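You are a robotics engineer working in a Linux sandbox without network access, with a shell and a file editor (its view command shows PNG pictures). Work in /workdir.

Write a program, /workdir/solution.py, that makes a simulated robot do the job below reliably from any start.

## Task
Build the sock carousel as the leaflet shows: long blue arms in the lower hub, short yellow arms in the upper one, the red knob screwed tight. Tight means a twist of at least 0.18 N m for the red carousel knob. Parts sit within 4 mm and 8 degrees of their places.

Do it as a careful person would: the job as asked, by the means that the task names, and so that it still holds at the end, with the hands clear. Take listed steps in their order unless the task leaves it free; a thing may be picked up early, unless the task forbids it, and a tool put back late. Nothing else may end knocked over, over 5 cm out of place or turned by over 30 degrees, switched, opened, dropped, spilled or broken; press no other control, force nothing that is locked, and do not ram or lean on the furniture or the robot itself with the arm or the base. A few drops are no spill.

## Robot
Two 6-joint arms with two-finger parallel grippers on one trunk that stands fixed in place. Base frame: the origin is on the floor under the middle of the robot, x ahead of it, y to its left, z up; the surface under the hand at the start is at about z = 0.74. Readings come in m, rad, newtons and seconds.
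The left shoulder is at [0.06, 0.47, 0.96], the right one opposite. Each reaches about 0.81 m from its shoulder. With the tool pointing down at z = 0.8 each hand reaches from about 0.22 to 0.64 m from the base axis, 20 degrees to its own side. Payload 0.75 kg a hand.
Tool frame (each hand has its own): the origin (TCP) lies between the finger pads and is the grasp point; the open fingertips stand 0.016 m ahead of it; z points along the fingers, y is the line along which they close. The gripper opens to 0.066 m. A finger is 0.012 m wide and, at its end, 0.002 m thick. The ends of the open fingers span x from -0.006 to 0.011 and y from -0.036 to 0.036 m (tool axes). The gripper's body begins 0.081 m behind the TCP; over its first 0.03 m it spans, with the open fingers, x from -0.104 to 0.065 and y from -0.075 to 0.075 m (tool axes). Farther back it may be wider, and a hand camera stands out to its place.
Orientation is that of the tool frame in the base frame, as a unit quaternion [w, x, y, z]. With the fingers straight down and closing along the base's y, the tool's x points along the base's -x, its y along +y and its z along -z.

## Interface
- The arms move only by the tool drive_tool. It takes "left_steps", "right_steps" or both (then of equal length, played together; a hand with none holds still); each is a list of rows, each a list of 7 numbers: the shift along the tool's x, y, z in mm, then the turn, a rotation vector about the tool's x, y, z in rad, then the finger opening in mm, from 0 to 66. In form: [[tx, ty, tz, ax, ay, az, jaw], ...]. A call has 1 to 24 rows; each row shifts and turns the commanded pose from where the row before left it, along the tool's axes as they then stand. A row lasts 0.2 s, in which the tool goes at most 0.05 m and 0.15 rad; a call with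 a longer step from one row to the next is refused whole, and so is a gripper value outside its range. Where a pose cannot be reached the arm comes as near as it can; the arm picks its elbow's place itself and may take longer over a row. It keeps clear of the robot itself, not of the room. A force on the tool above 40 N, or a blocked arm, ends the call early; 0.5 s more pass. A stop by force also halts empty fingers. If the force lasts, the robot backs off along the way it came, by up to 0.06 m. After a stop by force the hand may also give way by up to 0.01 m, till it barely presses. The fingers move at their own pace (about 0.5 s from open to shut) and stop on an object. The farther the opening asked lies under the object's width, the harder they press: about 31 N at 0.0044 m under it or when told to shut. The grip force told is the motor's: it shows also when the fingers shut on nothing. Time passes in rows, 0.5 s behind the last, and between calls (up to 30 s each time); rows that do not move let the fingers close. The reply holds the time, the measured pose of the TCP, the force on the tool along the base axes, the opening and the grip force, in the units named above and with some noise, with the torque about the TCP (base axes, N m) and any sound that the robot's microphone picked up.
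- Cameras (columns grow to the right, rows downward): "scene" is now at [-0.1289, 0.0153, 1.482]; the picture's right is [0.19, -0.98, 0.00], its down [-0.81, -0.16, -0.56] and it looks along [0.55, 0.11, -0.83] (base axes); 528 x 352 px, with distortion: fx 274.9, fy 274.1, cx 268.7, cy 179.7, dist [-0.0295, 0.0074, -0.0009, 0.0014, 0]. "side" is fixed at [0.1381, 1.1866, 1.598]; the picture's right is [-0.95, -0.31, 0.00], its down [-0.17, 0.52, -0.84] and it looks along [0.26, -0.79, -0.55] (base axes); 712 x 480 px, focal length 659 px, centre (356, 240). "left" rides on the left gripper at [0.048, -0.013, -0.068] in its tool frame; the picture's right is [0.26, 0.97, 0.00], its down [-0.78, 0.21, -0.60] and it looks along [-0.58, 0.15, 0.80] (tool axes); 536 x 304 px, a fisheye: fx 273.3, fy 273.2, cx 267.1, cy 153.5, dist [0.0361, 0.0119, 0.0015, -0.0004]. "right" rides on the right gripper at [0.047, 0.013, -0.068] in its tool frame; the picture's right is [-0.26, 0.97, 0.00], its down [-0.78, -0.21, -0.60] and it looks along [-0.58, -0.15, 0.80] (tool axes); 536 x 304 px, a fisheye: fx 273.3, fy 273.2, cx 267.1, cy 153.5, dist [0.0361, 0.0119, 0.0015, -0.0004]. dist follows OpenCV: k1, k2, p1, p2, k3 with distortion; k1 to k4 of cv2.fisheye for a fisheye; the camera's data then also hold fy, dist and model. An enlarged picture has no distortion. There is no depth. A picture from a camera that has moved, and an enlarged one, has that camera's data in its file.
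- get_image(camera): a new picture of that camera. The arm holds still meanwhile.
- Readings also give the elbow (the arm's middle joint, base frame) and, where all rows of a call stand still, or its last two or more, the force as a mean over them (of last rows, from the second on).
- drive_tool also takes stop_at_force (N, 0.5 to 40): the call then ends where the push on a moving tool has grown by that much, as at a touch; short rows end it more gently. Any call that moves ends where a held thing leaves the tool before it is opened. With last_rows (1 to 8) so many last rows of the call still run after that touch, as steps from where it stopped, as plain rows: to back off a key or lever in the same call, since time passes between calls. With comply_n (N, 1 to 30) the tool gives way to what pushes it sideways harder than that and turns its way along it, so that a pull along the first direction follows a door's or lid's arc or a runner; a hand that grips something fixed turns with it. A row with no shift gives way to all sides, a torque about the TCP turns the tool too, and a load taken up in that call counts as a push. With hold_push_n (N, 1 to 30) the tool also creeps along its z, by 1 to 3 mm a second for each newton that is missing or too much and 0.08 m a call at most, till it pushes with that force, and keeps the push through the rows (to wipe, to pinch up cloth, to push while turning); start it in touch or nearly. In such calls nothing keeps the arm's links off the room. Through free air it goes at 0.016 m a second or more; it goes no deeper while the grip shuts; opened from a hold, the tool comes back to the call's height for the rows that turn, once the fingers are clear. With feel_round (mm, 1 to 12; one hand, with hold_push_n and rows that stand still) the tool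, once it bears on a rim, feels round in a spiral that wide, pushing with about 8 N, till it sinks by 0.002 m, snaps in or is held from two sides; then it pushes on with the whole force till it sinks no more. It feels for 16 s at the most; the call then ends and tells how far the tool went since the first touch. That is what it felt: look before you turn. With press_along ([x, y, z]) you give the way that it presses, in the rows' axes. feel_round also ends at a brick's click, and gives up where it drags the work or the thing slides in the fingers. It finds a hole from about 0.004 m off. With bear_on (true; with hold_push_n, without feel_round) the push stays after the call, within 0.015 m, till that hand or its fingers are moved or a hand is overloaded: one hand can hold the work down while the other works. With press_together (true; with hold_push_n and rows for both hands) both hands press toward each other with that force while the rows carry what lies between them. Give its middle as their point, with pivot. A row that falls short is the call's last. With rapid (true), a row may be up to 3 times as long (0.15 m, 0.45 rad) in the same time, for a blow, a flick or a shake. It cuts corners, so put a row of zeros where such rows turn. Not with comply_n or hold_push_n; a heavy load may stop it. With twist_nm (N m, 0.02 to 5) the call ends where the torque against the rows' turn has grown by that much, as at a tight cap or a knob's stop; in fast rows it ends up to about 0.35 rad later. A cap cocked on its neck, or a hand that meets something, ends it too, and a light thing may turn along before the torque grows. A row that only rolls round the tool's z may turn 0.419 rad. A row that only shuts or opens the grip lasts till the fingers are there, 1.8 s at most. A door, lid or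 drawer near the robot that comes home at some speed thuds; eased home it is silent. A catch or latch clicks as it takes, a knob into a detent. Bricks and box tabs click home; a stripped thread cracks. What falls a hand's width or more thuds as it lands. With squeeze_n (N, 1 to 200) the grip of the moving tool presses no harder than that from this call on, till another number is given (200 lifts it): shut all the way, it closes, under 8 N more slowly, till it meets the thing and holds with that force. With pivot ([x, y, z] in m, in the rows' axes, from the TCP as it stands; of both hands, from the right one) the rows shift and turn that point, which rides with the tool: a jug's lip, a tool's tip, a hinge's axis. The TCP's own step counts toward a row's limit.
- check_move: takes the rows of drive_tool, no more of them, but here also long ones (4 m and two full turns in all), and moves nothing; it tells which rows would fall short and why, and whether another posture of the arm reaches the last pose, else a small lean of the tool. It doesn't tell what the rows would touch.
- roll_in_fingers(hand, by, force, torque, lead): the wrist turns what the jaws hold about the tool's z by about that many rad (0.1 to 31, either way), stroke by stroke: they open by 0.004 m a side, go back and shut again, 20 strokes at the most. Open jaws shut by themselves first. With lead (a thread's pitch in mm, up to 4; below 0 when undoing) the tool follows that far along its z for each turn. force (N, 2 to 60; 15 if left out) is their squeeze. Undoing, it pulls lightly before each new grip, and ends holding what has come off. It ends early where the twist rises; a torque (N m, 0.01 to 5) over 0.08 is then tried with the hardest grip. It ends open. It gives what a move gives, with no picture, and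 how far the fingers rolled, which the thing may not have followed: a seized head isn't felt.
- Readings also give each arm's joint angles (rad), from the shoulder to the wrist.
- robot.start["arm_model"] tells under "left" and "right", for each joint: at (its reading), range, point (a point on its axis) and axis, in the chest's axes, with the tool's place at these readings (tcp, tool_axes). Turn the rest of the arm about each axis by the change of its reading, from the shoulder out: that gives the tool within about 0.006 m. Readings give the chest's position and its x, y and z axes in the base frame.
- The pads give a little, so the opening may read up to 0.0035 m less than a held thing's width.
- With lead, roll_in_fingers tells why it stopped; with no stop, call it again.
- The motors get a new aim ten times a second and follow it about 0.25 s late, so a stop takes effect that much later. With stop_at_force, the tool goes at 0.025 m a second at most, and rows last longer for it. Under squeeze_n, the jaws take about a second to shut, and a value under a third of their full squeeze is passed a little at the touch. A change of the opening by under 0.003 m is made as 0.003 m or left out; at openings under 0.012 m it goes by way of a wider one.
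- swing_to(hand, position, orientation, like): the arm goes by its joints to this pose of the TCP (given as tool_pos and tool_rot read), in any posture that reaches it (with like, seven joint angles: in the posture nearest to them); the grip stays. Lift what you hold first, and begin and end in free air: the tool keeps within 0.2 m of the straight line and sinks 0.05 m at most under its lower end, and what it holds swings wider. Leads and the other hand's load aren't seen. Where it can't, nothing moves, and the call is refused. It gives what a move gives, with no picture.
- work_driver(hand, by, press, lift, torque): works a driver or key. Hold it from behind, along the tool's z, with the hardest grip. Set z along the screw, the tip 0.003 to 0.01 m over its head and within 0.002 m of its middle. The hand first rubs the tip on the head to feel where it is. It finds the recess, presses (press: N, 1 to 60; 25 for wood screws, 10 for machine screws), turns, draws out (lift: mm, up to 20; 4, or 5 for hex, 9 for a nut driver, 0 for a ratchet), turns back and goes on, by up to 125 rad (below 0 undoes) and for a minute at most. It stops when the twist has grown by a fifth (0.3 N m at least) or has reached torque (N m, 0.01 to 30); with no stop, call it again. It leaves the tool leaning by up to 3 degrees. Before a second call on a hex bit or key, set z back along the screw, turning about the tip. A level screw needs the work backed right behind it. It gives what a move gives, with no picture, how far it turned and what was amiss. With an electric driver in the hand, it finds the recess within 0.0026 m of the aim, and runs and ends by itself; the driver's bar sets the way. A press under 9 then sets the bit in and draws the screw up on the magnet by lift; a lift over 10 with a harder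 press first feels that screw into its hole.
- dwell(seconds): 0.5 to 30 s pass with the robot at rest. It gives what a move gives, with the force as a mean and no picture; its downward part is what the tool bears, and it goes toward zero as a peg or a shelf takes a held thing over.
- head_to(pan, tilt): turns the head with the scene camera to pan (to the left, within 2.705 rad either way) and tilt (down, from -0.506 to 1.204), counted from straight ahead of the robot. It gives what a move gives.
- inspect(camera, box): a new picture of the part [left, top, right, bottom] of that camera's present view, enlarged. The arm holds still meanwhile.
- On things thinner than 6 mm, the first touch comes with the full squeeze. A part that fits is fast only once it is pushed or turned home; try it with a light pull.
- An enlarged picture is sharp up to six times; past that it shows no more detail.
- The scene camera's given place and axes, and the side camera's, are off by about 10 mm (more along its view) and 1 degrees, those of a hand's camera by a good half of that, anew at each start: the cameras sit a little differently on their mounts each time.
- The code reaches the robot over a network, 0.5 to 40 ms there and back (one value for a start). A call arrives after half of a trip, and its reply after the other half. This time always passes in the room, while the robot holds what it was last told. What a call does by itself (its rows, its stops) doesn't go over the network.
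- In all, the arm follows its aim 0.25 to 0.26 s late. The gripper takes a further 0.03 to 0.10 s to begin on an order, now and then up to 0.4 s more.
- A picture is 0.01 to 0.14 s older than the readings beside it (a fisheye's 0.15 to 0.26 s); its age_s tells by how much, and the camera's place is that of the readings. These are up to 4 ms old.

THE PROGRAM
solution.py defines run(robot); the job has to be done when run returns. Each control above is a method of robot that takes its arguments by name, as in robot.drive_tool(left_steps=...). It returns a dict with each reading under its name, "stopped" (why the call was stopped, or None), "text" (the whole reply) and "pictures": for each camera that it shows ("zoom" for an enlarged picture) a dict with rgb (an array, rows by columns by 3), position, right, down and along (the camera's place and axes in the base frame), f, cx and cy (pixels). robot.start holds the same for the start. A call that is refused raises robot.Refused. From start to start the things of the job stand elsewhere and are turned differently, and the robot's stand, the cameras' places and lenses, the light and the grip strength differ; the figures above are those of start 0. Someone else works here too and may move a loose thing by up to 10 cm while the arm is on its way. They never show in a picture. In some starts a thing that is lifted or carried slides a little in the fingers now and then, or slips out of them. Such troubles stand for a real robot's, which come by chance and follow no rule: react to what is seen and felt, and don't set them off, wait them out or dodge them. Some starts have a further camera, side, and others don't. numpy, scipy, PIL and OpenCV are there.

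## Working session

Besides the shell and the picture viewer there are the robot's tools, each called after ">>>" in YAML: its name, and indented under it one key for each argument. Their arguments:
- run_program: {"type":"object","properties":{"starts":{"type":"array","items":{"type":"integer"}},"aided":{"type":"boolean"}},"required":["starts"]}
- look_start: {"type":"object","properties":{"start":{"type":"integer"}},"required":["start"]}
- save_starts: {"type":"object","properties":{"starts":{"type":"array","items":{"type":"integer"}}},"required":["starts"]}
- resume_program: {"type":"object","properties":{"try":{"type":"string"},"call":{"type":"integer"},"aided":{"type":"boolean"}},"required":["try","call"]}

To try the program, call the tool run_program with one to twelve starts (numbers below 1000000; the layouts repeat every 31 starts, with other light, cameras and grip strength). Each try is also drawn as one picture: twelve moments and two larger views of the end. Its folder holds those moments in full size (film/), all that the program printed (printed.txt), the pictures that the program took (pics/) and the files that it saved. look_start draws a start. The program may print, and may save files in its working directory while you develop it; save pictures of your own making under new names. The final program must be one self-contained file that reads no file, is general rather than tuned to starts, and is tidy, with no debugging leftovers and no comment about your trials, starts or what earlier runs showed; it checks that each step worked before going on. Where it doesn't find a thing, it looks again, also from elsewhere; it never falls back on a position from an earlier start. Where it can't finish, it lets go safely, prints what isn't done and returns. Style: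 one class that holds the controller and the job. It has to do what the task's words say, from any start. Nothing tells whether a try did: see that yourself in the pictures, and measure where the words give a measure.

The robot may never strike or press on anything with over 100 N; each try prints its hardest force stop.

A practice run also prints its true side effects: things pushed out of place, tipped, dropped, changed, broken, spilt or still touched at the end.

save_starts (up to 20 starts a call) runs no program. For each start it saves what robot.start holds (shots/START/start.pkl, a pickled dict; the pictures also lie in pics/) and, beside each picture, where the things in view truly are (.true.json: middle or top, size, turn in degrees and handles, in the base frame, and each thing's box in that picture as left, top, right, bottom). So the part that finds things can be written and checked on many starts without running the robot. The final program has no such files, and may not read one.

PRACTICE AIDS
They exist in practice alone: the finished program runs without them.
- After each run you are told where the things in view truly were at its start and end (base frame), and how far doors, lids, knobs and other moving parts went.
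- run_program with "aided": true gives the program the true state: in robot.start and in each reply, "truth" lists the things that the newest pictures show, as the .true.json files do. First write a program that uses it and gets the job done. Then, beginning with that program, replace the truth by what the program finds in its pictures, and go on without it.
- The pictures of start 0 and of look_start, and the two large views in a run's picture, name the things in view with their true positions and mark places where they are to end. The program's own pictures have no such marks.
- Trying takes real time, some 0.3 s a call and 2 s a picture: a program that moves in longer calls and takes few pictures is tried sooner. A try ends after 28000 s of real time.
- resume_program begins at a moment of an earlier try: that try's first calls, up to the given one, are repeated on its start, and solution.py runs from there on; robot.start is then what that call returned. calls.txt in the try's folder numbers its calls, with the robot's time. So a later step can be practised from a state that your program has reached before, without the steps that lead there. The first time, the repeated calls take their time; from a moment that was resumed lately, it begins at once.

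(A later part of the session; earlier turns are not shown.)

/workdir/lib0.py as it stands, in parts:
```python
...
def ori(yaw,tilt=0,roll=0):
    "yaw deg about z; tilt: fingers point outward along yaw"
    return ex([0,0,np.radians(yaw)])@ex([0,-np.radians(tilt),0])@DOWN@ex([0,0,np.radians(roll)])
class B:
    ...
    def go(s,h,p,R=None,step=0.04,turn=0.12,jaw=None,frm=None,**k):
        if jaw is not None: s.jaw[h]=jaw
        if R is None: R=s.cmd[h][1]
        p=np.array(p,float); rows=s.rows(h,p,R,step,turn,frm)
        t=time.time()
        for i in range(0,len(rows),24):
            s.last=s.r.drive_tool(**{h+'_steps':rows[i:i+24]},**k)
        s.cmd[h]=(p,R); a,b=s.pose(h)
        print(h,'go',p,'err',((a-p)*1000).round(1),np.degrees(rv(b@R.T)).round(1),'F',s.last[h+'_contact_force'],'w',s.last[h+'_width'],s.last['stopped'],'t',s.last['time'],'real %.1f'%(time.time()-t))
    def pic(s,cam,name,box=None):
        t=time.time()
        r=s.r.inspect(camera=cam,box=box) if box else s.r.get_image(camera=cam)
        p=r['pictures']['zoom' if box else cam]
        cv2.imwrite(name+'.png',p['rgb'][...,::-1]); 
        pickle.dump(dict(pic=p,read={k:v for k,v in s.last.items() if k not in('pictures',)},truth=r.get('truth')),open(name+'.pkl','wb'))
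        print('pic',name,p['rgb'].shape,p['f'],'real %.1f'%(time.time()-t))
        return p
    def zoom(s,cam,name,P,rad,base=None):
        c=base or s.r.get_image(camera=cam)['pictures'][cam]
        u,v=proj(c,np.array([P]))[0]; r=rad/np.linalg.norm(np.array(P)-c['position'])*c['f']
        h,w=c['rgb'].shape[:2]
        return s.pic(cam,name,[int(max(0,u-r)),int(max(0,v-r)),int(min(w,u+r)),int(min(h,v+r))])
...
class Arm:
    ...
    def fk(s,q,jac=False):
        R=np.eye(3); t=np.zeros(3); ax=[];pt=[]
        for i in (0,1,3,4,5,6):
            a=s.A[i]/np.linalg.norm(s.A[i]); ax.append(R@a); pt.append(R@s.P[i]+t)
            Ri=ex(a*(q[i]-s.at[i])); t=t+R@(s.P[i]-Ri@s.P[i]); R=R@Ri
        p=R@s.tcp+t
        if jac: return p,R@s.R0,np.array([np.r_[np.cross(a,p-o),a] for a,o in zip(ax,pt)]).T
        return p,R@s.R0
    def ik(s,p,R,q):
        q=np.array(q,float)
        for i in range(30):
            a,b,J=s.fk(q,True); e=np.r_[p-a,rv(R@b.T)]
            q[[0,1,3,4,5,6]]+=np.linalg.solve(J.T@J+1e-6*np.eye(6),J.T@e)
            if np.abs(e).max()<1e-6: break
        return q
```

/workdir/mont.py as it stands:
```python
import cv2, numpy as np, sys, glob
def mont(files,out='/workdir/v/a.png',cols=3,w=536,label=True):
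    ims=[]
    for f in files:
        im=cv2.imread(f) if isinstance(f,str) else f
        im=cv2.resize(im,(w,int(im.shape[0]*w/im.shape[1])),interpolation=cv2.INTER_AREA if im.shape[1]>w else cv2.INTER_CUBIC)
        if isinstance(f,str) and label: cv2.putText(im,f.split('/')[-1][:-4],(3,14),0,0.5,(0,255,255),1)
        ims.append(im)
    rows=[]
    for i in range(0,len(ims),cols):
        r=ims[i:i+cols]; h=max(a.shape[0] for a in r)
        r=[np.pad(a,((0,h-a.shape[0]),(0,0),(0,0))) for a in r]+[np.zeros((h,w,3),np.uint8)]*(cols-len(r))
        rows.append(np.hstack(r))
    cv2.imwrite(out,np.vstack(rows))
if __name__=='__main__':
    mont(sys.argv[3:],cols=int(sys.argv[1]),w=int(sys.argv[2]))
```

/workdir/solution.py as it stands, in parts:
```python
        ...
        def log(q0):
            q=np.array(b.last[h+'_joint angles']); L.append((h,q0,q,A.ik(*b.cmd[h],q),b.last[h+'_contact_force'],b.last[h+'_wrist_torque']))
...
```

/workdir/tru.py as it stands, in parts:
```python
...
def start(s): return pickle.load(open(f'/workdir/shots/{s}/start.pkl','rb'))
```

```bash
cd /workdir/runs/006_start1; python3 ../../mont.py 4 380 right_00.png right_03.png right_08.png right_wide.png left_00.png left_03.png left_10.png left_wide.png; cd /workdir; python3 - <<'E'
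from lib0 import *
I=[0,1,3,4,5,6]
for run in ['006_start0','006_start1','006_start13']:
    L,M=pickle.load(open(f'runs/{run}/L.pkl','rb'))
    for h in('left','right'):
        A=Arm(M[h],np.array([0,0,.96]))
        D=[l for l in L if l[0]==h]
        print(run,h)
        for k,j in enumerate(I):
            X=[];y=[]
            for _,q0,q,qc,F,T in D:
                if abs(q[j]-q0[j])<np.radians(1.5): continue
                p,R,J=A.fk(q,True)
                s=np.sign(q[j]-q0[j])
                g=J[2,k]   # vertical lever of TCP
                X.append([1,s,g]); y.append(np.degrees(qc[j]-q[j]))
            X=np.array(X);y=np.array(y)
            if k in(0,5): X=X[:,:2]
            c=np.linalg.lstsq(X,y,rcond=None)[0]
            print('  j',k,len(y),c.round(2),'res %.2f'%np.std(y-X@c),'mean lever %.2f'%X[:,-1].mean())
E
```

```text
006_start0 left
  j 0 22 [0.22 0.27] res 0.22 mean lever 0.09
  j 1 26 [1.22 0.89 3.72] res 0.56 mean lever -0.37
  j 2 27 [0.32 0.44 2.64] res 0.26 mean lever -0.28
  j 3 19 [-1.12 -0.1   2.67] res 0.61 mean lever -0.00
  j 4 27 [0.28 0.27 1.93] res 0.42 mean lever -0.03
  j 5 30 [0.38 0.14] res 0.56 mean lever -0.13
006_start0 right
  j 0 18 [0.13 0.17] res 0.13 mean lever -0.22
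  j 1 25 [0.52 0.74 1.93] res 0.68 mean lever -0.44
  j 2 31 [0.91 0.42 3.72] res 0.38 mean lever -0.29
  j 3 19 [-0.48  0.18 -3.32] res 0.42 mean lever 0.01
  j 4 28 [ 0.15  0.24 -0.75] res 0.30 mean lever -0.03
  j 5 27 [0.32 0.24] res 0.40 mean lever -0.04
006_start1 left
  j 0 21 [0.1  0.27] res 0.14 mean lever 0.14
  j 1 25 [0.69 0.75 2.43] res 0.55 mean lever -0.40
  j 2 28 [1.34 0.5  6.68] res 0.32 mean lever -0.28
  j 3 19 [-0.75 -0.15  1.66] res 0.85 mean lever -0.00
  j 4 27 [ 0.44  0.37 -3.03] res 0.36 mean lever -0.03
  j 5 30 [0.18 0.08] res 0.70 mean lever -0.13
006_start1 right
  j 0 18 [0.19 0.17] res 0.21 mean lever -0.33
  j 1 23 [-0.63  0.83 -0.15] res 0.66 mean lever -0.47
  j 2 32 [1.15 0.38 4.46] res 0.35 mean lever -0.30
  j 3 19 [-0.78  0.21 -5.96] res 0.37 mean lever 0.01
  j 4 28 [0.25 0.26 0.36] res 0.43 mean lever -0.02
  j 5 26 [0.64 0.32] res 0.43 mean lever -0.08
006_start13 left
  j 0 21 [0.03 0.16] res 0.13 mean lever 0.14
  j 1 27 [0.47 0.84 1.51] res 0.60 mean lever -0.39
  j 2 28 [0.52 0.49 3.88] res 0.42 mean lever -0.28
  j 3 17 [-0.63  0.24 -9.08] res 0.43 mean lever -0.00
  j 4 28 [ 0.57  0.3  -0.06] res 0.45 mean lever -0.03
  j 5 28 [0.28 0.23] res 0.40 mean lever -0.14
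006_start13 right
  j 0 19 [0.29 0.12] res 0.25 mean lever -0.26
  j 1 23 [-0.14  0.81  1.13] res 0.71 mean lever -0.46
  j 2 30 [0.46 0.49 2.23] res 0.33 mean lever -0.29
  j 3 19 [-1.02  0.24 -3.66] res 0.49 mean lever 0.01
  j 4 29 [0.28 0.27 1.83] res 0.38 mean lever -0.02
  j 5 27 [0.77 0.2 ] res 0.44 mean lever -0.04
```

View /workdir/v/a.png

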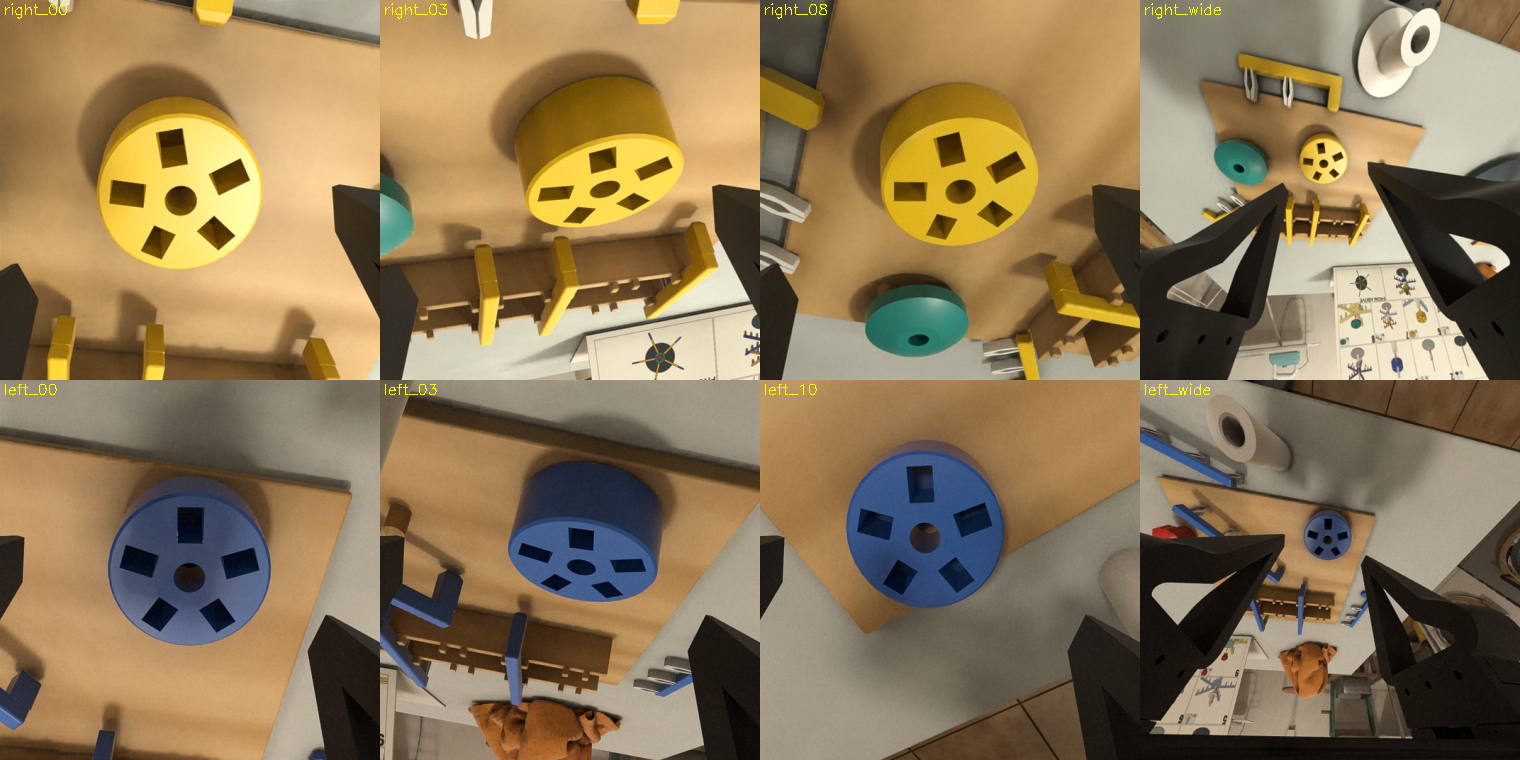

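```bash
cd /workdir; python3 - <<'E'
from lib0 import *
I=[0,1,3,4,5,6]
np.set_printoptions(precision=1)
L,M=pickle.load(open(f'runs/006_start1/L.pkl','rb'))
for h,q0,q,qc,F,T in L:
    if h=='left': print(h[0],np.degrees(q[I]).round(0),'dq',np.degrees(q-q0)[I].round(0),'c-q',np.degrees(qc-q)[I].round(1))
E
grep -v "None\|^pic" runs/006_start1/printed.txt | head
```

```text
l [  4.  19. 109.   1.  53.  -1.] dq [-18.  27.   6.   1. -33.  -3.] c-q [-0.4  0.3 -0.5 -1.1 -0.4  0.4]
l [  4.  14. 105.   1.  62.  -1.] dq [-1. -4. -4. -0.  9. -0.] c-q [ 0.2 -1.4 -1.  -1.   0.8  0.6]
l [  4.   5. 132.   2.  25.  -1.] dq [  0.  -9.  26.   1. -37.  -1.] c-q [ 0.  -1.   0.1 -1.7 -0.3  1.1]
l [  4.   2. 152.  -3. -15.   3.] dq [  0.  -3.  20.  -5. -39.   4.] c-q [-0.2  0.3  0.1  2.7 -0.3 -3.1]
l [ 4. 35. 80.  1. 85. -0.] dq [ -0.  33. -73.   4. 100.  -3.] c-q [ 0.   0.2 -0.6 -1.   0.3  0.3]
l [ 17.  10. 124. -25.  37.  72.] dq [ 13. -25.  44. -26. -48.  72.] c-q [ 0.2 -1.3  0.5 -1.5  0.   0.9]
l [ -9.   9. 125.  28.  37. -74.] dq [ -25.   -2.    1.   53.    0. -146.] c-q [-0.1  0.2 -0.8 -1.4  0.   1.1]
l [ 20.  19. 108. -23.  56. 109.] dq [ 29.  11. -17. -52.  19. 184.] c-q [ 0.1  0.6 -0.9 -0.4  1.1  0.5]
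l [ -12.   20.  108.   25.   57. -110.] dq [ -32.    0.    0.   48.    0. -220.] c-q [-0.2  0.3 -1.1 -1.2  0.7  0.2]
l [  5.  18. 106.   1.  56.  70.] dq [ 17.  -2.  -2. -24.  -0. 181.] c-q [ 0.2  0.2 -0.5 -1.1  0.2  0.8]
l [  5.  19. 104.   1.  57. 140.] dq [-0.  1. -3. -0.  1. 70.] c-q [-0.1  0.4 -0.8 -0.9  0.2  0.4]
l [  4.  19. 108.   1.  52.  -0.] dq [  -1.    0.    4.    0.   -5. -140.] c-q [-0.2 -0.2  0.3 -1.   0.1  0. ]
l [  3.  19. 106.   1.  56. -71.] dq [ -1.   0.  -2.   0.   3. -71.] c-q [-0.1 -1.4 -0.7 -1.1  0.5  0. ]
l [   3.   19.  104.    1.   57. -141.] dq [  0.   0.  -3.  -0.   1. -69.] c-q [ 0.   0.2 -0.8 -1.   0.4 -0.1]
l [  4.  19. 108.   1.  53.  -1.] dq [  1.   0.   4.   0.  -5. 140.] c-q [ 0.  -0.4  0.4 -1.1 -0.   0.6]
l [  4.  21. 105.   1.  54.  -1.] dq [ 0.  2. -3.  0.  1.  0.] c-q [-0.1  0.  -0.6 -1.1  0.1  0.4]
l [  4.  19. 112.   1.  51.  -0.] dq [ 0. -3.  6.  0. -3.  0.] c-q [-0.  -1.9  0.4 -1.1 -0.2  0.5]
l [  2.  19. 110.   1.  52.  -3.] dq [-2.  0. -2.  0.  0. -2.] c-q [-0.1  0.2 -0.9 -1.2  0.8  0.4]
l [  6.  19. 109.   1.  52.   1.] dq [ 4.  0. -1. -0.  1.  4.] c-q [ 0.2  0.3 -0.7 -1.1  0.5  0.8]
l [  4.  17. 108.   1.  57.  -1.] dq [-2. -1. -1.  0.  5. -2.] c-q [-0.1 -1.7 -0.9 -1.1  0.9  0.4]
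l [  4.  19. 109.   1.  52.  -1.] dq [ 0.  2.  1.  0. -5.  0.] c-q [-0.1  0.1  0.2 -1.1  0.1  0.4]
l [  4.  19. 109.   1.  52.  -1.] dq [-0.  0.  0.  0.  0.  0.] c-q [ 0.  -0.5 -0.1 -1.1  0.9  0.4]
l [  8. -12. 112.   3.  64.  -8.] dq [  4. -32.   4.   2.  12.  -8.] c-q [ 0.6 -0.6 -1.6 -0.8  0.9  0.2]
l [ 24. -23. 122. -16.  60.  41.] dq [ 17. -11.  10. -20.  -4.  50.] c-q [ 0.6 -0.5 -0.2 -1.   1.1  0.4]
l [ -3.  13.  87.  16.  56. -33.] dq [-27.  37. -35.  32.  -4. -74.] c-q [-0.   0.6 -2.  -0.8  1.1 -0.1]
l [ 18.  -6. 125.   3.  52. -13.] dq [ 21. -19.  39. -13.  -5.  21.] c-q [ 0.4 -1.2  0.2 -0.7  0.4  0.3]
l [ -3.  27.  73.  10.  71. -45.] dq [-21.  33. -52.   7.  19. -32.] c-q [-0.1  0.1 -1.5 -0.7  1.  -0.2]
l [ -4.   4. 103.   6.  54. -15.] dq [ -1. -23.  30.  -4. -17.  30.] c-q [ 0.2 -1.6 -0.2 -1.2  0.2  0.8]
l [10. 12. 85. -6. 57. 15.] dq [ 14.   8. -17. -12.   3.  29.] c-q [ 0.5  0.6 -1.8 -1.1  1.   0.3]
l [ 13.  12. 102.  -5.  61.  44.] dq [ 4. -0. 17.  1.  4. 30.] c-q [ 0.2 -1.3 -0.2 -0.4  0.9  0.2]
l [  2.  -0. 119. -12.  45.  34.] dq [-11. -12.  17.  -7. -17. -11.] c-q [-0.2 -1.5 -0.1 -1.   0.1 -0.3]
l [  8.  -7. 120.  -3.  54.  17.] dq [  6.  -7.   1.   8.  10. -16.] c-q [ 0.4 -1.1 -0.5 -0.8  1.4 -0.1]
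l [ 19.  16.  80.   3.  71. -12.] dq [ 11.  24. -40.   7.  16. -30.] c-q [ 0.5  0.3 -1.3 -0.5  0.9 -0.1]
l [ -3.  12. 103.   5.  57. -20.] dq [-21.  -5.  23.   1. -13.  -8.] c-q [-0.3 -1.7 -0.1 -1.   0.7 -0.2]
l [ 17.  -5. 104. -11.  61.  30.] dq [ 20. -16.   0. -16.   4.  51.] c-q [ 0.5 -1.2 -1.  -0.9  0.9  0.4]
l [16. 20. 72. -8. 64. 20.] dq [ -1.  24. -32.   3.   3. -10.] c-q [ 0.1  0.4 -1.4 -0.6  0.8 -0.4]
```

```bash
mkdir -p /workdir/src; cd /workdir; cat > vis0.py <<'E'
import numpy as np, cv2, pickle
from scipy.spatial.transform import Rotation
from scipy.ndimage import map_coordinates
np.set_printoptions(precision=2, suppress=True, linewidth=170)
def turn(v): return cv2.Rodrigues(np.asarray(v,float))[0]
def rotvec(R): return Rotation.from_matrix(R[:3,:3]).as_rotvec()
def frame(p=(0,0,0),R=None):
    T=np.eye(4); T[:3,3]=p
    if R is not None: T[:3,:3]=R
    return T
def rx(d): return frame(R=turn([np.radians(d),0,0]))
def ry(d): return frame(R=turn([0,np.radians(d),0]))
def rz(d): return frame(R=turn([0,0,np.radians(d)]))
def at(x=0,y=0,z=0): return frame((x,y,z))
inv=np.linalg.inv
def carry(T,P): return np.asarray(P,float)@T[:3,:3].T+T[:3,3]
def ring(r,z,n=48):
    a=np.arange(n)*2*np.pi/n
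    return np.c_[r*np.cos(a),r*np.sin(a),np.full(n,z)]
def lathe(*rz_): return np.vstack([ring(r,z) for r,z in rz_])
def box(x0,x1,y0,y1,z0,z1): return np.array([(x,y,z) for x in(x0,x1) for y in(y0,y1) for z in(z0,z1)],float)
class Shot:
    def __init__(s,pic):
        s.rgb=pic['rgb'].astype(np.float32); s.f=pic['f']; s.c=np.array([pic['cx'],pic['cy']])-0.5
        R=np.array([pic['right'],pic['down'],pic['along']]).T
        s.T=frame(np.array(pic['position'])*1000,Rotation.from_matrix(R).as_matrix())
        L=np.log(cv2.GaussianBlur(s.rgb,(0,0),0.8)+6); r,g,b=L[...,0],L[...,1],L[...,2]
        s.m={'blue':np.clip((b-r-0.1)/0.5,0,1),'yellow':np.clip((g-b-2*(r-g)-0.1)/0.5,0,1),'teal':np.clip((g-r-0.2)/0.5,0,1),'red':np.clip((r-g-0.6)/0.5,0,1),'light':(r+g+b)/3}
        s.L=L
    def px(s,P): return P[...,:2]/P[...,2:]*s.f+s.c
def load(f):
    d=pickle.load(open(f,'rb')); s=Shot(d['pic']); s.read=d['read']; s.truth=d.get('truth')
    return s
def tool(read,h):
    q=read[h+'_tool_rot']; return frame(np.array(read[h+'_tool_pos'])*1000,Rotation.from_quat([*q[1:],q[0]]).as_matrix())
def depth_in(poly,uv):
    e=np.roll(poly,-1,0)-poly; n=np.c_[e[:,1],-e[:,0]]; n/=np.linalg.norm(n,axis=1)[:,None]+1e-9
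    if ((poly.mean(0)-poly)*n).sum()>0: n=-n
    return -(uv@n.T-(poly*n).sum(1)).max(1)
def outline(model,T,s,gap=5):
    "model: pieces, marks -> params (piece index, i, j, t), normals, kind"
    shapes=[(V,'edge') for V in model['pieces']]+model.get('marks',[])
    polys=[];out=[]
    eye=carry(inv(T),[0,0,0])
    for k,(V,kind) in enumerate(shapes):
        uv=s.px(carry(T,V))
        if kind!='edge' and eye[2]<V[0,2]: polys.append(None); continue
        idx=cv2.convexHull(uv.astype(np.float32),returnPoints=False)[:,0]
        polys.append(uv[idx]); a,b=idx,np.roll(idx,-1)
        e=uv[b]-uv[a]; l=np.linalg.norm(e,axis=1); cum=np.r_[0,np.cumsum(l)]
        d=np.arange(gap/2,cum[-1],gap); m=np.searchsorted(cum,d)-1; t=(d-cum[m])/l[m]
        n=np.c_[e[:,1],-e[:,0]]/(l[:,None]+1e-9)
        if ((uv[idx].mean(0)-uv[a])*n).sum()>0: n=-n
        out.append(np.c_[np.full(len(d),k),a[m],b[m],t,n[m]])
    S=np.vstack(out); X=points(model,S); uv=s.px(carry(T,X)); keep=np.ones(len(S),bool); npc=len(model['pieces'])
    for k in range(npc):
        keep&=(S[:,0]==k)|(S[:,0]>=npc)|(depth_in(polys[k],uv)<-1.0)
    h,w=s.rgb.shape[:2]; keep&=(uv>4).all(1)&(uv[:,0]<w-5)&(uv[:,1]<h-5)
    S=S[keep]
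    return S,np.array([shapes[int(k)][1] for k in S[:,0]])
def points(model,S):
    shapes=model['pieces']+[V for V,_ in model.get('marks',[])]
    off=np.r_[0,np.cumsum([len(V) for V in shapes])]; V=np.vstack(shapes); o=off[S[:,0].astype(int)]
    return V[o+S[:,1].astype(int)]*(1-S[:,3:4])+V[o+S[:,2].astype(int)]*S[:,3:4]
def search(model,T,s,reach,gap=5):
    S,kind=outline(model,T,s,gap); uv=s.px(carry(T,points(model,S))); n=S[:,4:6]
    d=np.arange(-reach-3,reach+3.1,0.5); P=(uv[:,None]+d[None,:,None]*n[:,None]).astype(np.float32)
    get=lambda im: cv2.remap(im,P[...,0],P[...,1],cv2.INTER_LINEAR,borderMode=cv2.BORDER_REPLICATE)
    step=lambda p: (p[:,0:-8]+p[:,1:-7]+p[:,2:-6]-p[:,6:-2]-p[:,7:-1]-p[:,8:])/3
    rgb=np.linalg.norm(step(get(s.rgb)),axis=2)/60
    if model['colour']:
        e=np.clip(step(get(s.m[model['colour']])),0,1); 
        e=np.sqrt(e*np.minimum(rgb,3)/3)*(e>0.1)
    else: e=np.linalg.norm(step(get(s.L)),axis=2)
    l=step(get(s.m['light'])); 
    e=np.where((kind=='dark')[:,None],np.sqrt(np.clip(-l,0,None)*rgb),e); e=np.where((kind=='bright')[:,None],np.sqrt(np.clip(l,0,None)*rgb),e)
    d=d[4:-4]; i=np.argmax((e*np.exp(-0.5*(d/reach)**2))[:,1:-1],1)+1; r=np.arange(len(i))
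    a,b,c=e[r,i-1],e[r,i],e[r,i+1]; off=d[i]+0.5*np.clip(0.5*(a-c)/np.minimum(a-2*b+c,-1e-6),-1,1)
    return S,uv+off[:,None]*n,np.clip(b/0.2,0,1)*(b>0.05)
def jac(T,X,n,s):
    P=carry(T,X); g=np.c_[n,-(n*P[:,:2]).sum(1)/P[:,2]]*s.f/P[:,2:]; g=g@T[:3,:3]
    return np.c_[g,np.cross(X,g)]
def fit(model,T,s,reaches=(20,14,10,6,4,3,2,2),sig=(20,20,20,.2,.2,.2)):
    T0=T; W=1/np.array(sig)**2
    for reach in reaches:
        S,hit,w=search(model,T,s,reach); X=points(model,S); n=S[:,4:6]
        for it in range(3):
            r=((hit-s.px(carry(T,X)))*n).sum(1); J=jac(T,X,n,s); ww=w/(1+(r/(reach*0.3))**2)**2/max(1,reach*0.5)**2
            D=inv(T)@T0; x=np.linalg.solve(J.T@(J*ww[:,None])+np.diag(W),J.T@(ww*r)+W*np.r_[D[:3,3],rotvec(D)])
            T=T@frame(x[:3],turn(x[3:]))
    good=(np.abs(r)<1.2)&(w>0.3)
    return T,good.mean(),np.sqrt(np.mean(r[good]**2)) if good.any() else 9
def draw(model,T,s,im=None,col=(0,255,0)):
    if im is None: im=s.rgb[...,::-1].astype(np.uint8).copy()
    S,k=outline(model,T,s,4)
    for u in s.px(carry(T,points(model,S))): cv2.circle(im,tuple(np.round(u).astype(int)),0,col,-1)
    return im
def coarse(model,Ts,s,R=110):
    best=(-9,None)
    sm=cv2.GaussianBlur(s.m[model['colour']],(0,0),3); li=cv2.GaussianBlur(s.m['light'],(0,0),3)
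    g=np.arange(-R,R+1,5.); sh=np.stack(np.meshgrid(g,g),-1).reshape(-1,2)
    for T in Ts:
        S,kind=outline(model,T,s,14)
        if len(S)<5: continue
        uv=s.px(carry(T,points(model,S))); n=S[:,4:6]
        def get(im,o):
            P=(uv[None]+o*n[None]+sh[:,None]).astype(np.float32); return cv2.remap(im,P[...,0],P[...,1],cv2.INTER_LINEAR,borderMode=cv2.BORDER_REPLICATE)
        sc=np.where(kind=='edge',get(sm,-5)-get(sm,5),np.clip(get(li,5)-get(li,-5),-1,1)).mean(1); i=sc.argmax()
        if sc[i]>best[0]:
            p=T[:3,3]; a=p/np.linalg.norm(p); b=np.r_[p[:2]/p[2]+sh[i]/s.f,1]; b/=np.linalg.norm(b)
            best=(sc[i],frame(R=turn(np.cross(a,b)))@T)
    return best[1]
def shape_fit(make,par,free,shots,Ts,rounds=4,reach=4):
    par=dict(par); Ts=list(Ts)
    for it in range(rounds):
        m=make(**par); H=np.eye(len(free))*0.01; g=np.zeros(len(free))
        for k,s in enumerate(shots):
            Ts[k]=T=fit(m,Ts[k],s,(reach,3,2))[0]
            S,hit,w=search(m,T,s,reach); X=points(m,S); n=S[:,4:6]; uv=s.px(carry(T,X)); r=((hit-uv)*n).sum(1); w=w/(1+(r/reach*2.5)**2)**2
            J=jac(T,X,n,s); K=np.stack([((s.px(carry(T,points(make(**{**par,f:par[f]+.01}),S)))-uv)*n).sum(1)/.01 for f in free],1)
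            A=J.T@(J*w[:,None])+np.eye(6)*1e-3; Kp=K-J@np.linalg.solve(A,J.T@(K*w[:,None]))
            H+=Kp.T@(Kp*w[:,None]); g+=Kp.T@(w*r)
        x=np.linalg.solve(H,g)
        for f,d in zip(free,x): par[f]+=np.clip(d,-1,1)
        reach=max(2,reach*0.75)
    print({f:round(float(par[f]),2) for f in free},'sd',np.sqrt(np.diag(inv(H))))
    return par,Ts
def hub(colour='blue',R=29,H=24,ch=1,r0=12.5,r1=25.5,w=9,bore=5.5):
    sl=np.array([(r0,-w/2,0),(r1,-w/2,0),(r1,w/2,0),(r0,w/2,0)])
    return dict(colour=colour,pieces=[lathe((R-ch,0),(R,-ch),(R,-H+ch),(R-ch,-H))],marks=[(carry(rz(72*i),sl),'dark') for i in range(5)]+[(ring(bore,0),'dark')])
E
cat > t1.py <<'E'
from vis0 import *
from mont import mont
res={};ims=[]
for run in ['006_start0','006_start1','006_start13']:
  for h,col in(('left','blue'),('right','yellow')):
    m=hub(col); shots=[];Ts=[]
    for k in range(22):
        s=load(f'runs/{run}/{h}_{k:02d}.pkl'); t=[t for t in s.truth if t['name']==col+' hub'][0]
        W=at(*np.array(t['centre'])*1000)@at(z=12)@rz(t['yaw'])
        T=coarse(m,[inv(s.T)@W@rz(a) for a in range(0,72,12)],s)
        T,q,e=fit(m,T,s); shots.append(s);Ts.append(T)
        s.W=W
    par,Ts=shape_fit(lambda **k:hub(col,**k),dict(H=24,ch=1,r0=12.5,r1=25.5,w=9,bore=5.5),['H','ch','r0','r1','w','bore'],shots,Ts,5,6)
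    m=hub(col,**par); out=[]
    for s,T in zip(shots,Ts):
        T,q,e=fit(m,T,s,(4,3,2,2)); out.append((s.T,T,s.W,s.read,q,e))
    res[run,h]=out; print(run,h,np.array([o[4] for o in out]),np.mean([o[5] for o in out]))
    ims+= [draw(m,Ts[k],shots[k]) for k in (3,)]
pickle.dump(res,open('hubfits.pkl','wb')); mont(ims,cols=3,w=536)
E
time python3 t1.py
```

```text
{'H': 24.38, 'ch': 1.17, 'r0': 12.67, 'r1': 24.44, 'w': 8.56, 'bore': 5.59} sd [0.07 0.04 0.01 0.02 0.01 0.01]
006_start0 left [0.97 0.97 0.92 0.88 0.99 0.91 0.94 0.89 0.92 0.9  0.85 0.97 0.93 0.86 0.96 0.97 0.97 0.97 0.96 0.97 0.97 0.97] 0.21623195345040525
{'H': 24.28, 'ch': 1.02, 'r0': 12.64, 'r1': 24.39, 'w': 8.55, 'bore': 5.57} sd [0.07 0.04 0.01 0.01 0.01 0.01]
006_start0 right [1.   1.   0.99 0.98 0.96 0.98 1.   1.   1.   0.95 0.97 1.   0.99 1.   1.   1.   0.99 1.   0.99 1.   1.   1.  ] 0.2542907522681714
{'H': 24.23, 'ch': 1.19, 'r0': 12.69, 'r1': 24.49, 'w': 8.59, 'bore': 5.61} sd [0.09 0.04 0.01 0.02 0.01 0.01]
006_start1 left [0.83 0.82 0.87 0.85 0.96 0.85 0.87 0.8  0.8  0.84 0.85 0.85 0.85 0.86 0.85 0.87 0.83 0.83 0.83 0.84 0.84 0.84] 0.20667510438953104
{'H': 24.19, 'ch': 1.03, 'r0': 12.66, 'r1': 24.38, 'w': 8.52, 'bore': 5.55} sd [0.06 0.04 0.01 0.02 0.01 0.01]
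006_start1 right [0.99 1.   1.   0.97 1.   0.96 1.   1.   1.   0.98 1.   0.99 0.99 1.   0.99 1.   0.99 0.99 1.   1.   1.   0.99] 0.2709396940204924
{'H': 24.17, 'ch': 1.18, 'r0': 12.7, 'r1': 24.46, 'w': 8.54, 'bore': 5.58} sd [0.09 0.04 0.01 0.02 0.01 0.01]
006_start13 left [0.84 0.86 0.83 0.85 0.98 0.82 0.84 0.77 0.82 0.86 0.85 0.85 0.85 0.84 0.85 0.88 0.83 0.85 0.84 0.85 0.85 0.85] 0.20224588639321875
{'H': 24.21, 'ch': 0.96, 'r0': 12.64, 'r1': 24.42, 'w': 8.57, 'bore': 5.57} sd [0.06 0.04 0.01 0.01 0.01 0.01]
006_start13 right [1.   1.   0.97 0.97 0.98 0.99 0.98 1.   0.99 0.98 0.97 1.   0.99 1.   0.99 0.99 1.   0.99 1.   1.   1.   0.99] 0.2748764572875558
real	0m22.725s
user	0m22.132s
sys	0m2.290s
```

View /workdir/v/a.png

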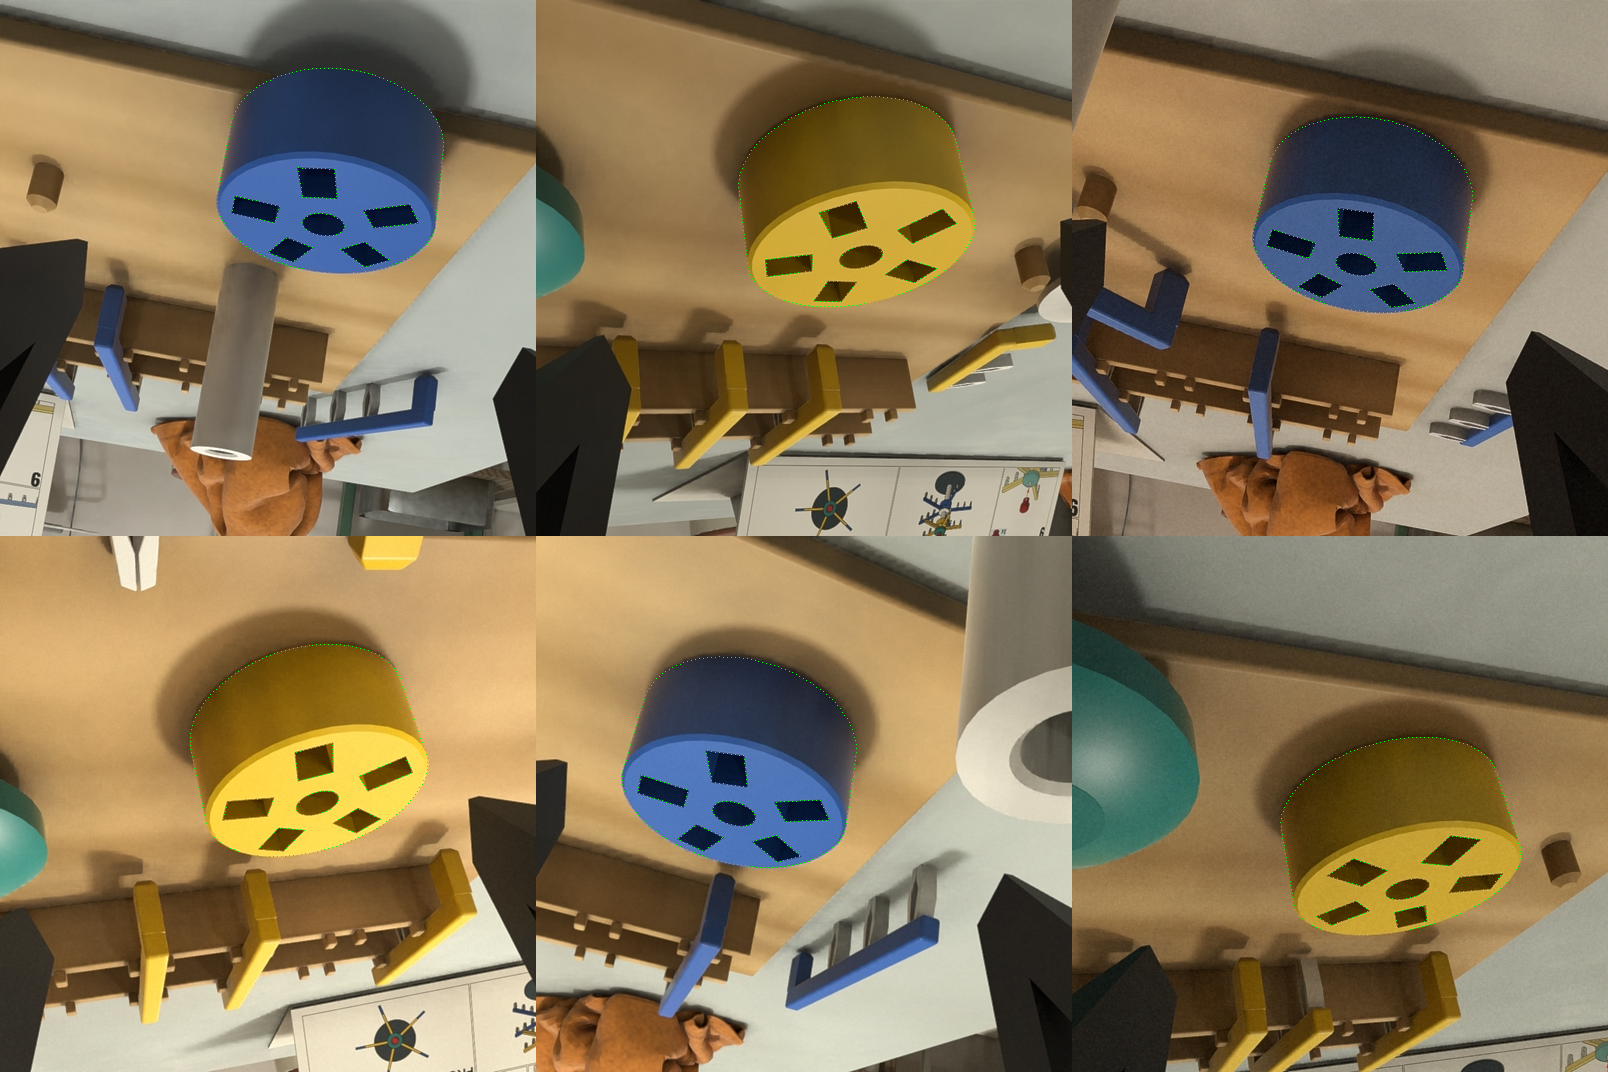

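```bash
cd /workdir; cat > t2.py <<'E'
from vis0 import *
res=pickle.load(open('hubfits.pkl','rb'))
np.set_printoptions(precision=1,suppress=True)
I=[0,1,3,4,5,6]
for key in [('006_start0','left'),('006_start1','right')]:
    print(key); h=key[1]
    for C,T,W,read,q,e in res[key]:
        seen=C@T
        k=min(range(10),key=lambda i:np.linalg.norm(rotvec(inv(W@rz(36*i))@seen)) if i%2==0 else 99)
        Ct=W@rz(36*k)@inv(T); Tr=tool(read,h); M=inv(Tr)@C; Tt=Ct@inv(M)
        D=inv(Tr)@Tt
        print(np.degrees(np.array(read[h+'_joint angles'])[I]).round(0),'world dp',Tt[:3,3]-Tr[:3,3],'drot',np.degrees(rotvec(Tt@inv(Tr))),'tool dp',D[:3,3],np.degrees(rotvec(D)))
E
python3 t2.py
```

```text
('006_start0', 'left')
[  5.   9. 123.   1.  48.  -1.] world dp [-0.1 -7.   4.4] drot [ 0.9 -2.  -3.6] tool dp [-0.5 -7.  -4.3] [-1.  -1.8  3.7]
[  4.   4. 119.   1.  59.  -1.] world dp [ 0.6 -4.8 -4.2] drot [ 0.8 -1.9 -3.4] tool dp [-1.  -4.7  4.3] [-1.1 -1.8  3.4]
[  4.  -5. 144.   3.  23.  -2.] world dp [ 2.4 -5.8  6.5] drot [ 1.8 -0.2 -3.5] tool dp [-4.7 -5.8 -5.1] [-0.6 -0.   3.9]
[  6.  -7. 164.  -0. -17.   2.] world dp [-1.2 -9.6  5.7] drot [ 1.8 -1.2 -3.1] tool dp [-3.2 -9.7 -4.5] [ 0.6 -1.   3.6]
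[ 4. 24. 98.  1. 77. -1.] world dp [-4.  -3.9 -2. ] drot [ 0.  -4.5 -3.2] tool dp [ 2.8 -4.1  3.2] [-1.4 -4.4  3. ]
[ 20.   1. 137. -28.  35.  78.] world dp [ 5.2 -7.7  2.3] drot [ 0.1 -0.2 -4.3] tool dp [-0.4 -9.3 -2.3] [ 1.4 -0.2  4. ]
[-11.  -1. 138.  31.  35. -80.] world dp [-6.9 -2.5  0.9] drot [ 2.4 -1.9 -1.2] tool dp [ 2.6 -6.6 -1.9] [-2.4  0.3  2.2]
[ 23.  10. 122. -24.  53. 114.] world dp [ 5.5 -2.4  1.6] drot [ 0.4 -1.3 -5.4] tool dp [ 0.4 -6.  -1.8] [ 2.8 -0.7  4.8]
[ -14.   11.  122.   26.   53. -115.] world dp [-8.3  0.7 -0.6] drot [ 1.7 -2.  -0.8] tool dp [ 1.7 -8.1  0. ] [-1.7  1.5  1.5]
[  6.   8. 121.   1.  52.  71.] world dp [ 5.1 -0.3  0.8] drot [ 0.9 -2.  -3.9] tool dp [-1.8 -4.8 -0.8] [ 1.4 -1.6  3.9]
[  6.   9. 118.   1.  52. 140.] world dp [2.1 4.3 0.6] drot [ 1.2 -1.9 -5. ] tool dp [-1.5 -4.5 -0.7] [2.1 0.4 5. ]
[  5.  10. 123.   1.  48.   0.] world dp [ 0.6 -5.1  1.3] drot [ 0.9 -1.9 -1.5] tool dp [-1.  -5.1 -1.2] [-1.  -1.8  1.5]
[  3.  10. 121.   1.  51. -72.] world dp [-4.8 -1.7  0.7] drot [ 0.6 -1.7 -2. ] tool dp [-0.3 -5.1 -0.5] [-1.8  0.1  2. ]
[   3.   10.  118.    1.   52. -142.] world dp [-5.2  5.4  0.1] drot [ 0.7 -1.6 -1.5] tool dp [-1.  -7.4 -0.2] [-0.4  1.7  1.5]
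[  5.  10. 123.   1.  47.  -0.] world dp [ 0.2 -4.7  1.4] drot [ 0.7 -1.9 -5.2] tool dp [-0.6 -4.7 -1.3] [-0.9 -1.8  5.3]
[  5.  12. 120.   1.  48.  -0.] world dp [-2.  -4.9  1.3] drot [ 0.8 -2.1 -3.4] tool dp [ 1.7 -5.1 -1.3] [-1.  -2.   3.4]
[  5.   9. 126.   1.  46.  -0.] world dp [ 2.2 -5.2  0.3] drot [ 0.7 -2.  -3.5] tool dp [-2.5 -5.  -0.3] [-0.9 -1.8  3.5]
[  2.  10. 124.   1.  47.  -3.] world dp [-2.  -6.2  0.1] drot [ 0.9 -1.9 -3.5] tool dp [ 1.5 -6.4 -0. ] [-1.1 -1.7  3.6]
[  7.  10. 123.   1.  47.   2.] world dp [ 0.1 -2.7  1. ] drot [ 0.7 -2.  -3.3] tool dp [-0.3 -2.7 -1. ] [-0.8 -1.9  3.4]
[  5.   7. 122.   1.  52.  -0.] world dp [ 0.1 -5.7 -1.7] drot [ 0.8 -1.8 -3.4] tool dp [-0.5 -5.6  1.8] [-1.  -1.7  3.4]
[  5.  10. 123.   1.  47.  -0.] world dp [ 0.1 -5.   4.2] drot [ 0.8 -2.  -3.4] tool dp [-0.5 -5.  -4.2] [-0.9 -1.8  3.5]
[  5.  10. 123.   1.  47.  -1.] world dp [ 1.  -5.   1.1] drot [ 0.8 -2.2 -3.4] tool dp [-1.4 -5.  -1. ] [-1.  -2.   3.5]
('006_start1', 'right')
[29. 32. 86.  0. 62. -0.] world dp [-5.5  1.   4.9] drot [ 3.5  0.7 -4.3] tool dp [ 4.3  3.6 -4.8] [-3.4 -1.1  4.3]
[29. 30. 81.  0. 71. -0.] world dp [-3.   3.6 -6. ] drot [ 3.5  0.8 -3.8] tool dp [0.7 4.6 6. ] [-3.6 -1.   3.7]
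[ 29.  18. 113.   1.  31.  -0.] world dp [2.4 2.2 3.3] drot [ 2.5  2.4 -4.2] tool dp [-4.   0.8 -2.2] [-1.8  0.9  5. ]
[ 29.  14. 134.   1.  -6.  -1.] world dp [ 5.5 -3.7  0.7] drot [ 2.2  2.8 -5.1] tool dp [-2.8 -5.9  1.4] [0.6 1.3 6.1]
[ 29.  55.  42.   0. 103.  -0.] world dp [-6.1  2.4 -1.8] drot [ 4.6 -1.8 -3.2] tool dp [3.3 5.1 3.2] [-4.  -3.8  2. ]
[ 19.  23. 105.  23.  43. -66.] world dp [ 1.2 -0.9  1. ] drot [ 2.9  0.9 -4.6] tool dp [ 0.  -1.4 -1.1] [-0.2 -2.5  4.9]
[ 39.  21. 105. -22.  43.  65.] world dp [-0.4 -0.2 -3.3] drot [ 3.9  0.8 -2.3] tool dp [ 1.5 -0.3  3. ] [-2.7  1.5  3.4]
[  16.   32.   85.   23.   65. -103.] world dp [-0.   0.5  1.2] drot [ 2.8  0.7 -5.9] tool dp [-0.8 -0.1 -0.9] [ 2.3 -2.8  5.4]
[ 42.  32.  85. -22.  65. 102.] world dp [-1.1  0.7 -4.2] drot [ 3.7  0.6 -1.8] tool dp [ 2.5 -0.4  3.5] [-1.2  3.3  2.4]
[ 28.  31.  82.   0.  66. -71.] world dp [-4.   1.8 -0.6] drot [ 3.2  0.3 -6.3] tool dp [-2.3  3.7  0.6] [ 0.2 -3.2  6.3]
[  28.   34.   79.    0.   68. -141.] world dp [-0.4 -1.1 -1.5] drot [ 2.7  0.5 -4. ] tool dp [-0.2  1.2  1.5] [ 2.6 -1.   4. ]
[29. 34. 85.  0. 62. -1.] world dp [-1.8  3.5  1.4] drot [ 3.2  0.7 -2. ] tool dp [-0.2  4.  -1.4] [-3.2 -0.9  2. ]
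[30. 34. 83.  0. 66. 70.] world dp [ 0.4  4.  -1.9] drot [ 3.7  0.3 -1.7] tool dp [2.3 3.3 1.8] [-2.6  2.7  1.5]
[ 30.  34.  79.   1.  67. 140.] world dp [ 1.4  1.2 -2.7] drot [ 3.1  0.5 -1.6] tool dp [1.6 0.9 2.7] [1.5 2.7 1.6]
[29. 33. 85.  0. 62.  0.] world dp [-2.7  3.8 -1.1] drot [ 3.3  0.8 -6.1] tool dp [0.5 4.6 1.1] [-3.4 -0.9  6.1]
[28. 34. 82.  1. 64. -1.] world dp [-5.4  3.1 -1.4] drot [ 3.4  0.8 -4. ] tool dp [3.2 5.3 1.4] [-3.3 -0.9  4. ]
[30. 32. 89.  1. 61.  0.] world dp [-0.5  3.6 -1.6] drot [ 3.3  0.8 -4.3] tool dp [-1.4  3.4  1.6] [-3.4 -0.9  4.2]
[30. 33. 84.  1. 63.  1.] world dp [-3.8  2.2 -1.3] drot [ 3.4  0.8 -4.1] tool dp [2.2 3.7 1.4] [-3.4 -1.   4.1]
[27. 33. 87.  1. 61. -2.] world dp [-2.4  7.2  0.3] drot [ 3.5  0.5 -4.1] tool dp [-1.4  7.5 -0.2] [-3.4 -1.3  4. ]
[29. 32. 84.  1. 66. -1.] world dp [-2.3  1.5 -3.3] drot [ 3.5  0.8 -4. ] tool dp [1.2 2.4 3.3] [-3.6 -1.   3.9]
[29. 32. 86.  1. 61. -1.] world dp [-2.5  3.4  1.6] drot [ 3.5  0.7 -4. ] tool dp [ 0.5  4.2 -1.6] [-3.4 -1.1  4.1]
[29. 32. 86.  1. 62. -1.] world dp [-2.2  3.7 -1. ] drot [ 3.6  0.6 -4.1] tool dp [0.1 4.3 1. ] [-3.4 -1.3  4.1]
```

```bash
cd /workdir; sed -i 's/^def q2R/import builtins\n_f=open("log.txt","a")\ndef print(*a): builtins.print(*a,file=_f,flush=True)\ndef q2R/' lib0.py; cat > solution.py <<'E'
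import sys; sys.path.insert(0,'/workdir')
from lib0 import *
def run(robot):
    b=B(robot); T={t['name']:t for t in robot.start['truth']}
    rng=np.random.default_rng(1); L=[]; I=[0,1,3,4,5,6]
    AA={h:Arm(robot.start['arm_model'][h],np.array(robot.start['chest position'])) for h in('left','right')}
    def swing(h,p,R):
        q=Rot.from_matrix(R).as_quat(); t=time.time(); t0=b.last['time']
        ql=AA[h].ik(np.array(p),R,np.array(b.last[h+'_joint angles']))
        b.last=robot.swing_to(hand=h,position=list(map(float,p)),orientation=[q[3],*q[:3]],like=list(ql)); b.cmd[h]=(np.array(p),R)
        print('swing',h,p,np.degrees(ql-np.array(b.last[h+'_joint angles']))[I].round(1),b.last['time']-t0,time.time()-t,b.last['text'][:80].replace('\n',' '))
    def wait(): b.last=robot.dwell(seconds=0.6)
    swing('left',[0.35,0.35,1.05],ori(-20)); swing('right',[0.35,-0.35,1.05],ori(20))
    for h,name,sg in(('right','yellow hub',-1),('left','blue hub',1)):
        A=AA[h]
        c=np.array(T[name]['centre']); az=np.degrees(np.arctan2(c[1]-sg*.47,c[0]-.06))
        k=0
        def log(q0):
            q=np.array(b.last[h+'_joint angles']); L.append((h,q0,q,A.ik(*b.cmd[h],q),b.last[h+'_contact_force'],b.last[h+'_wrist_torque']))
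        for yaw,tilt,roll,d in[(0,0,0,.07),(0,0,0,.13),(0,20,0,.09),(0,40,0,.09),(0,-20,0,.09),(40,20,0,.09),(-40,20,0,.09),(80,20,0,.09),(-80,20,0,.09),(0,0,-70,.09),(0,0,-140,.09),(0,0,0,.07),(0,0,70,.09),(0,0,140,.09),(0,0,0,.07)]:
            R=ori(az+yaw,tilt,roll); p=c-R@np.array([-0.01,0,d+0.012])
            q0=np.array(b.last[h+'_joint angles']); b.go(h,p,R,step=0.02); wait(); log(q0)
            b.pic(h,f'{h}_{k:02d}',[168,0,368,200]); k+=1
        p0=b.cmd[h][0]
        for d in[(15,0,0),(-15,0,0),(0,15,0),(0,-15,0),(0,0,30),(0,0,-5),(0,0,0)]:
            q0=np.array(b.last[h+'_joint angles']); b.go(h,p0+np.array(d)/1000,step=0.01); wait(); log(q0)
            b.pic(h,f'{h}_{k:02d}',[168,0,368,200]); k+=1
        swing(h,[0.35,0.35*sg,1.05],ori(-20*sg))
    pickle.dump((L,robot.start['arm_model']),open('L.pkl','wb'))
    if T['carousel foot']['centre'][0]>0.4: return
    def look(h,name,c,views,box=[168,0,368,200]):
        sg=1 if h=='left' else -1; c=np.array(c); az=np.degrees(np.arctan2(c[1]-sg*.47,c[0]-.06))
        for k,(yaw,tilt,d) in enumerate(views):
            R=ori(az+yaw,tilt); p=c-R@np.array([-0.01,0,d]); 
            if k==0: b.go(h,[*p[:2],max(0.95,b.cmd[h][0][2])],R)
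            b.go(h,p,R); wait(); b.pic(h,f'{name}_{k}',box)
        b.go(h,[*p[:2],max(0.95,p[2])],R)
    look('right','spool',T['white flanged spool']['centre'],[(0,0,.08),(0,35,.08),(-40,45,.08)])
    look('right','cover',T['teal hub cover']['centre'],[(0,0,.06),(0,35,.06),(-20,50,.07)])
    look('right','ylie',[0.532,-0.087,0.748],[(0,0,.1),(-40,15,.1),(40,15,.1)],[143,0,393,250])
    look('right','yrack',[0.551,-0.235,0.768],[(0,0,.1),(-40,25,.1),(50,25,.1)],[143,0,393,250])
    b.go('right',[0.35,-0.35,1.05],ori(20))
    look('left','post',T['white carousel post']['centre'],[(0,0,.09),(0,35,.09),(-30,45,.09)])
    look('left','bst',[0.345,0.332,0.756],[(0,0,.1),(50,35,.1),(-60,20,.1)],[143,0,393,250])
    look('left','brack',[0.569,0.342,0.768],[(0,0,.1),(-50,25,.1),(60,25,.1)],[143,0,393,250])
    look('left','knob',[0.365,0.19,0.755],[(0,0,.05),(0,35,.05),(0,50,.05)])
    look('left','tip',[0.397,0.048,0.97],[(0,20,.04),(0,40,.04),(0,55,.03)])
    b.go('left',[0.35,0.35,1.05],ori(-20))
    S=robot.start['pictures']['side']; c=np.array([0.47,0.33,0.98]); v=c-S['position']; v/=np.linalg.norm(v); z=np.cross(v,[0,0,-1.]); z/=np.linalg.norm(z); z*=np.sign(z[0])
    for name,R in(('gy',np.array([np.cross(-v,z),-v,z]).T),('gx',np.array([v,np.cross(z,v),z]).T)):
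        for jaw in(66,8):
            b.go('left',c+z*0.07,R,jaw=jaw); wait(); wait(); b.zoom('side',f'{name}{jaw}',c,0.12,S)
    b.go('left',[0.45,0.30,0.95],ori(-20,0))
    for h in('left','right'):
        for jaw in(66,50,30,15,8,0):
            b.go(h,b.cmd[h][0],jaw=jaw); wait(); wait(); b.pic(h,f'fin_{h}_{jaw}',[116,0,420,304])
    b.last=robot.head_to(pan=0,tilt=0.7); wait(); b.pic('scene','sc'); b.pic('scene','leaf',[215,30,325,140]); b.pic('scene','leaf2',[235,80,325,140])
E
```

```text
(no output)
```

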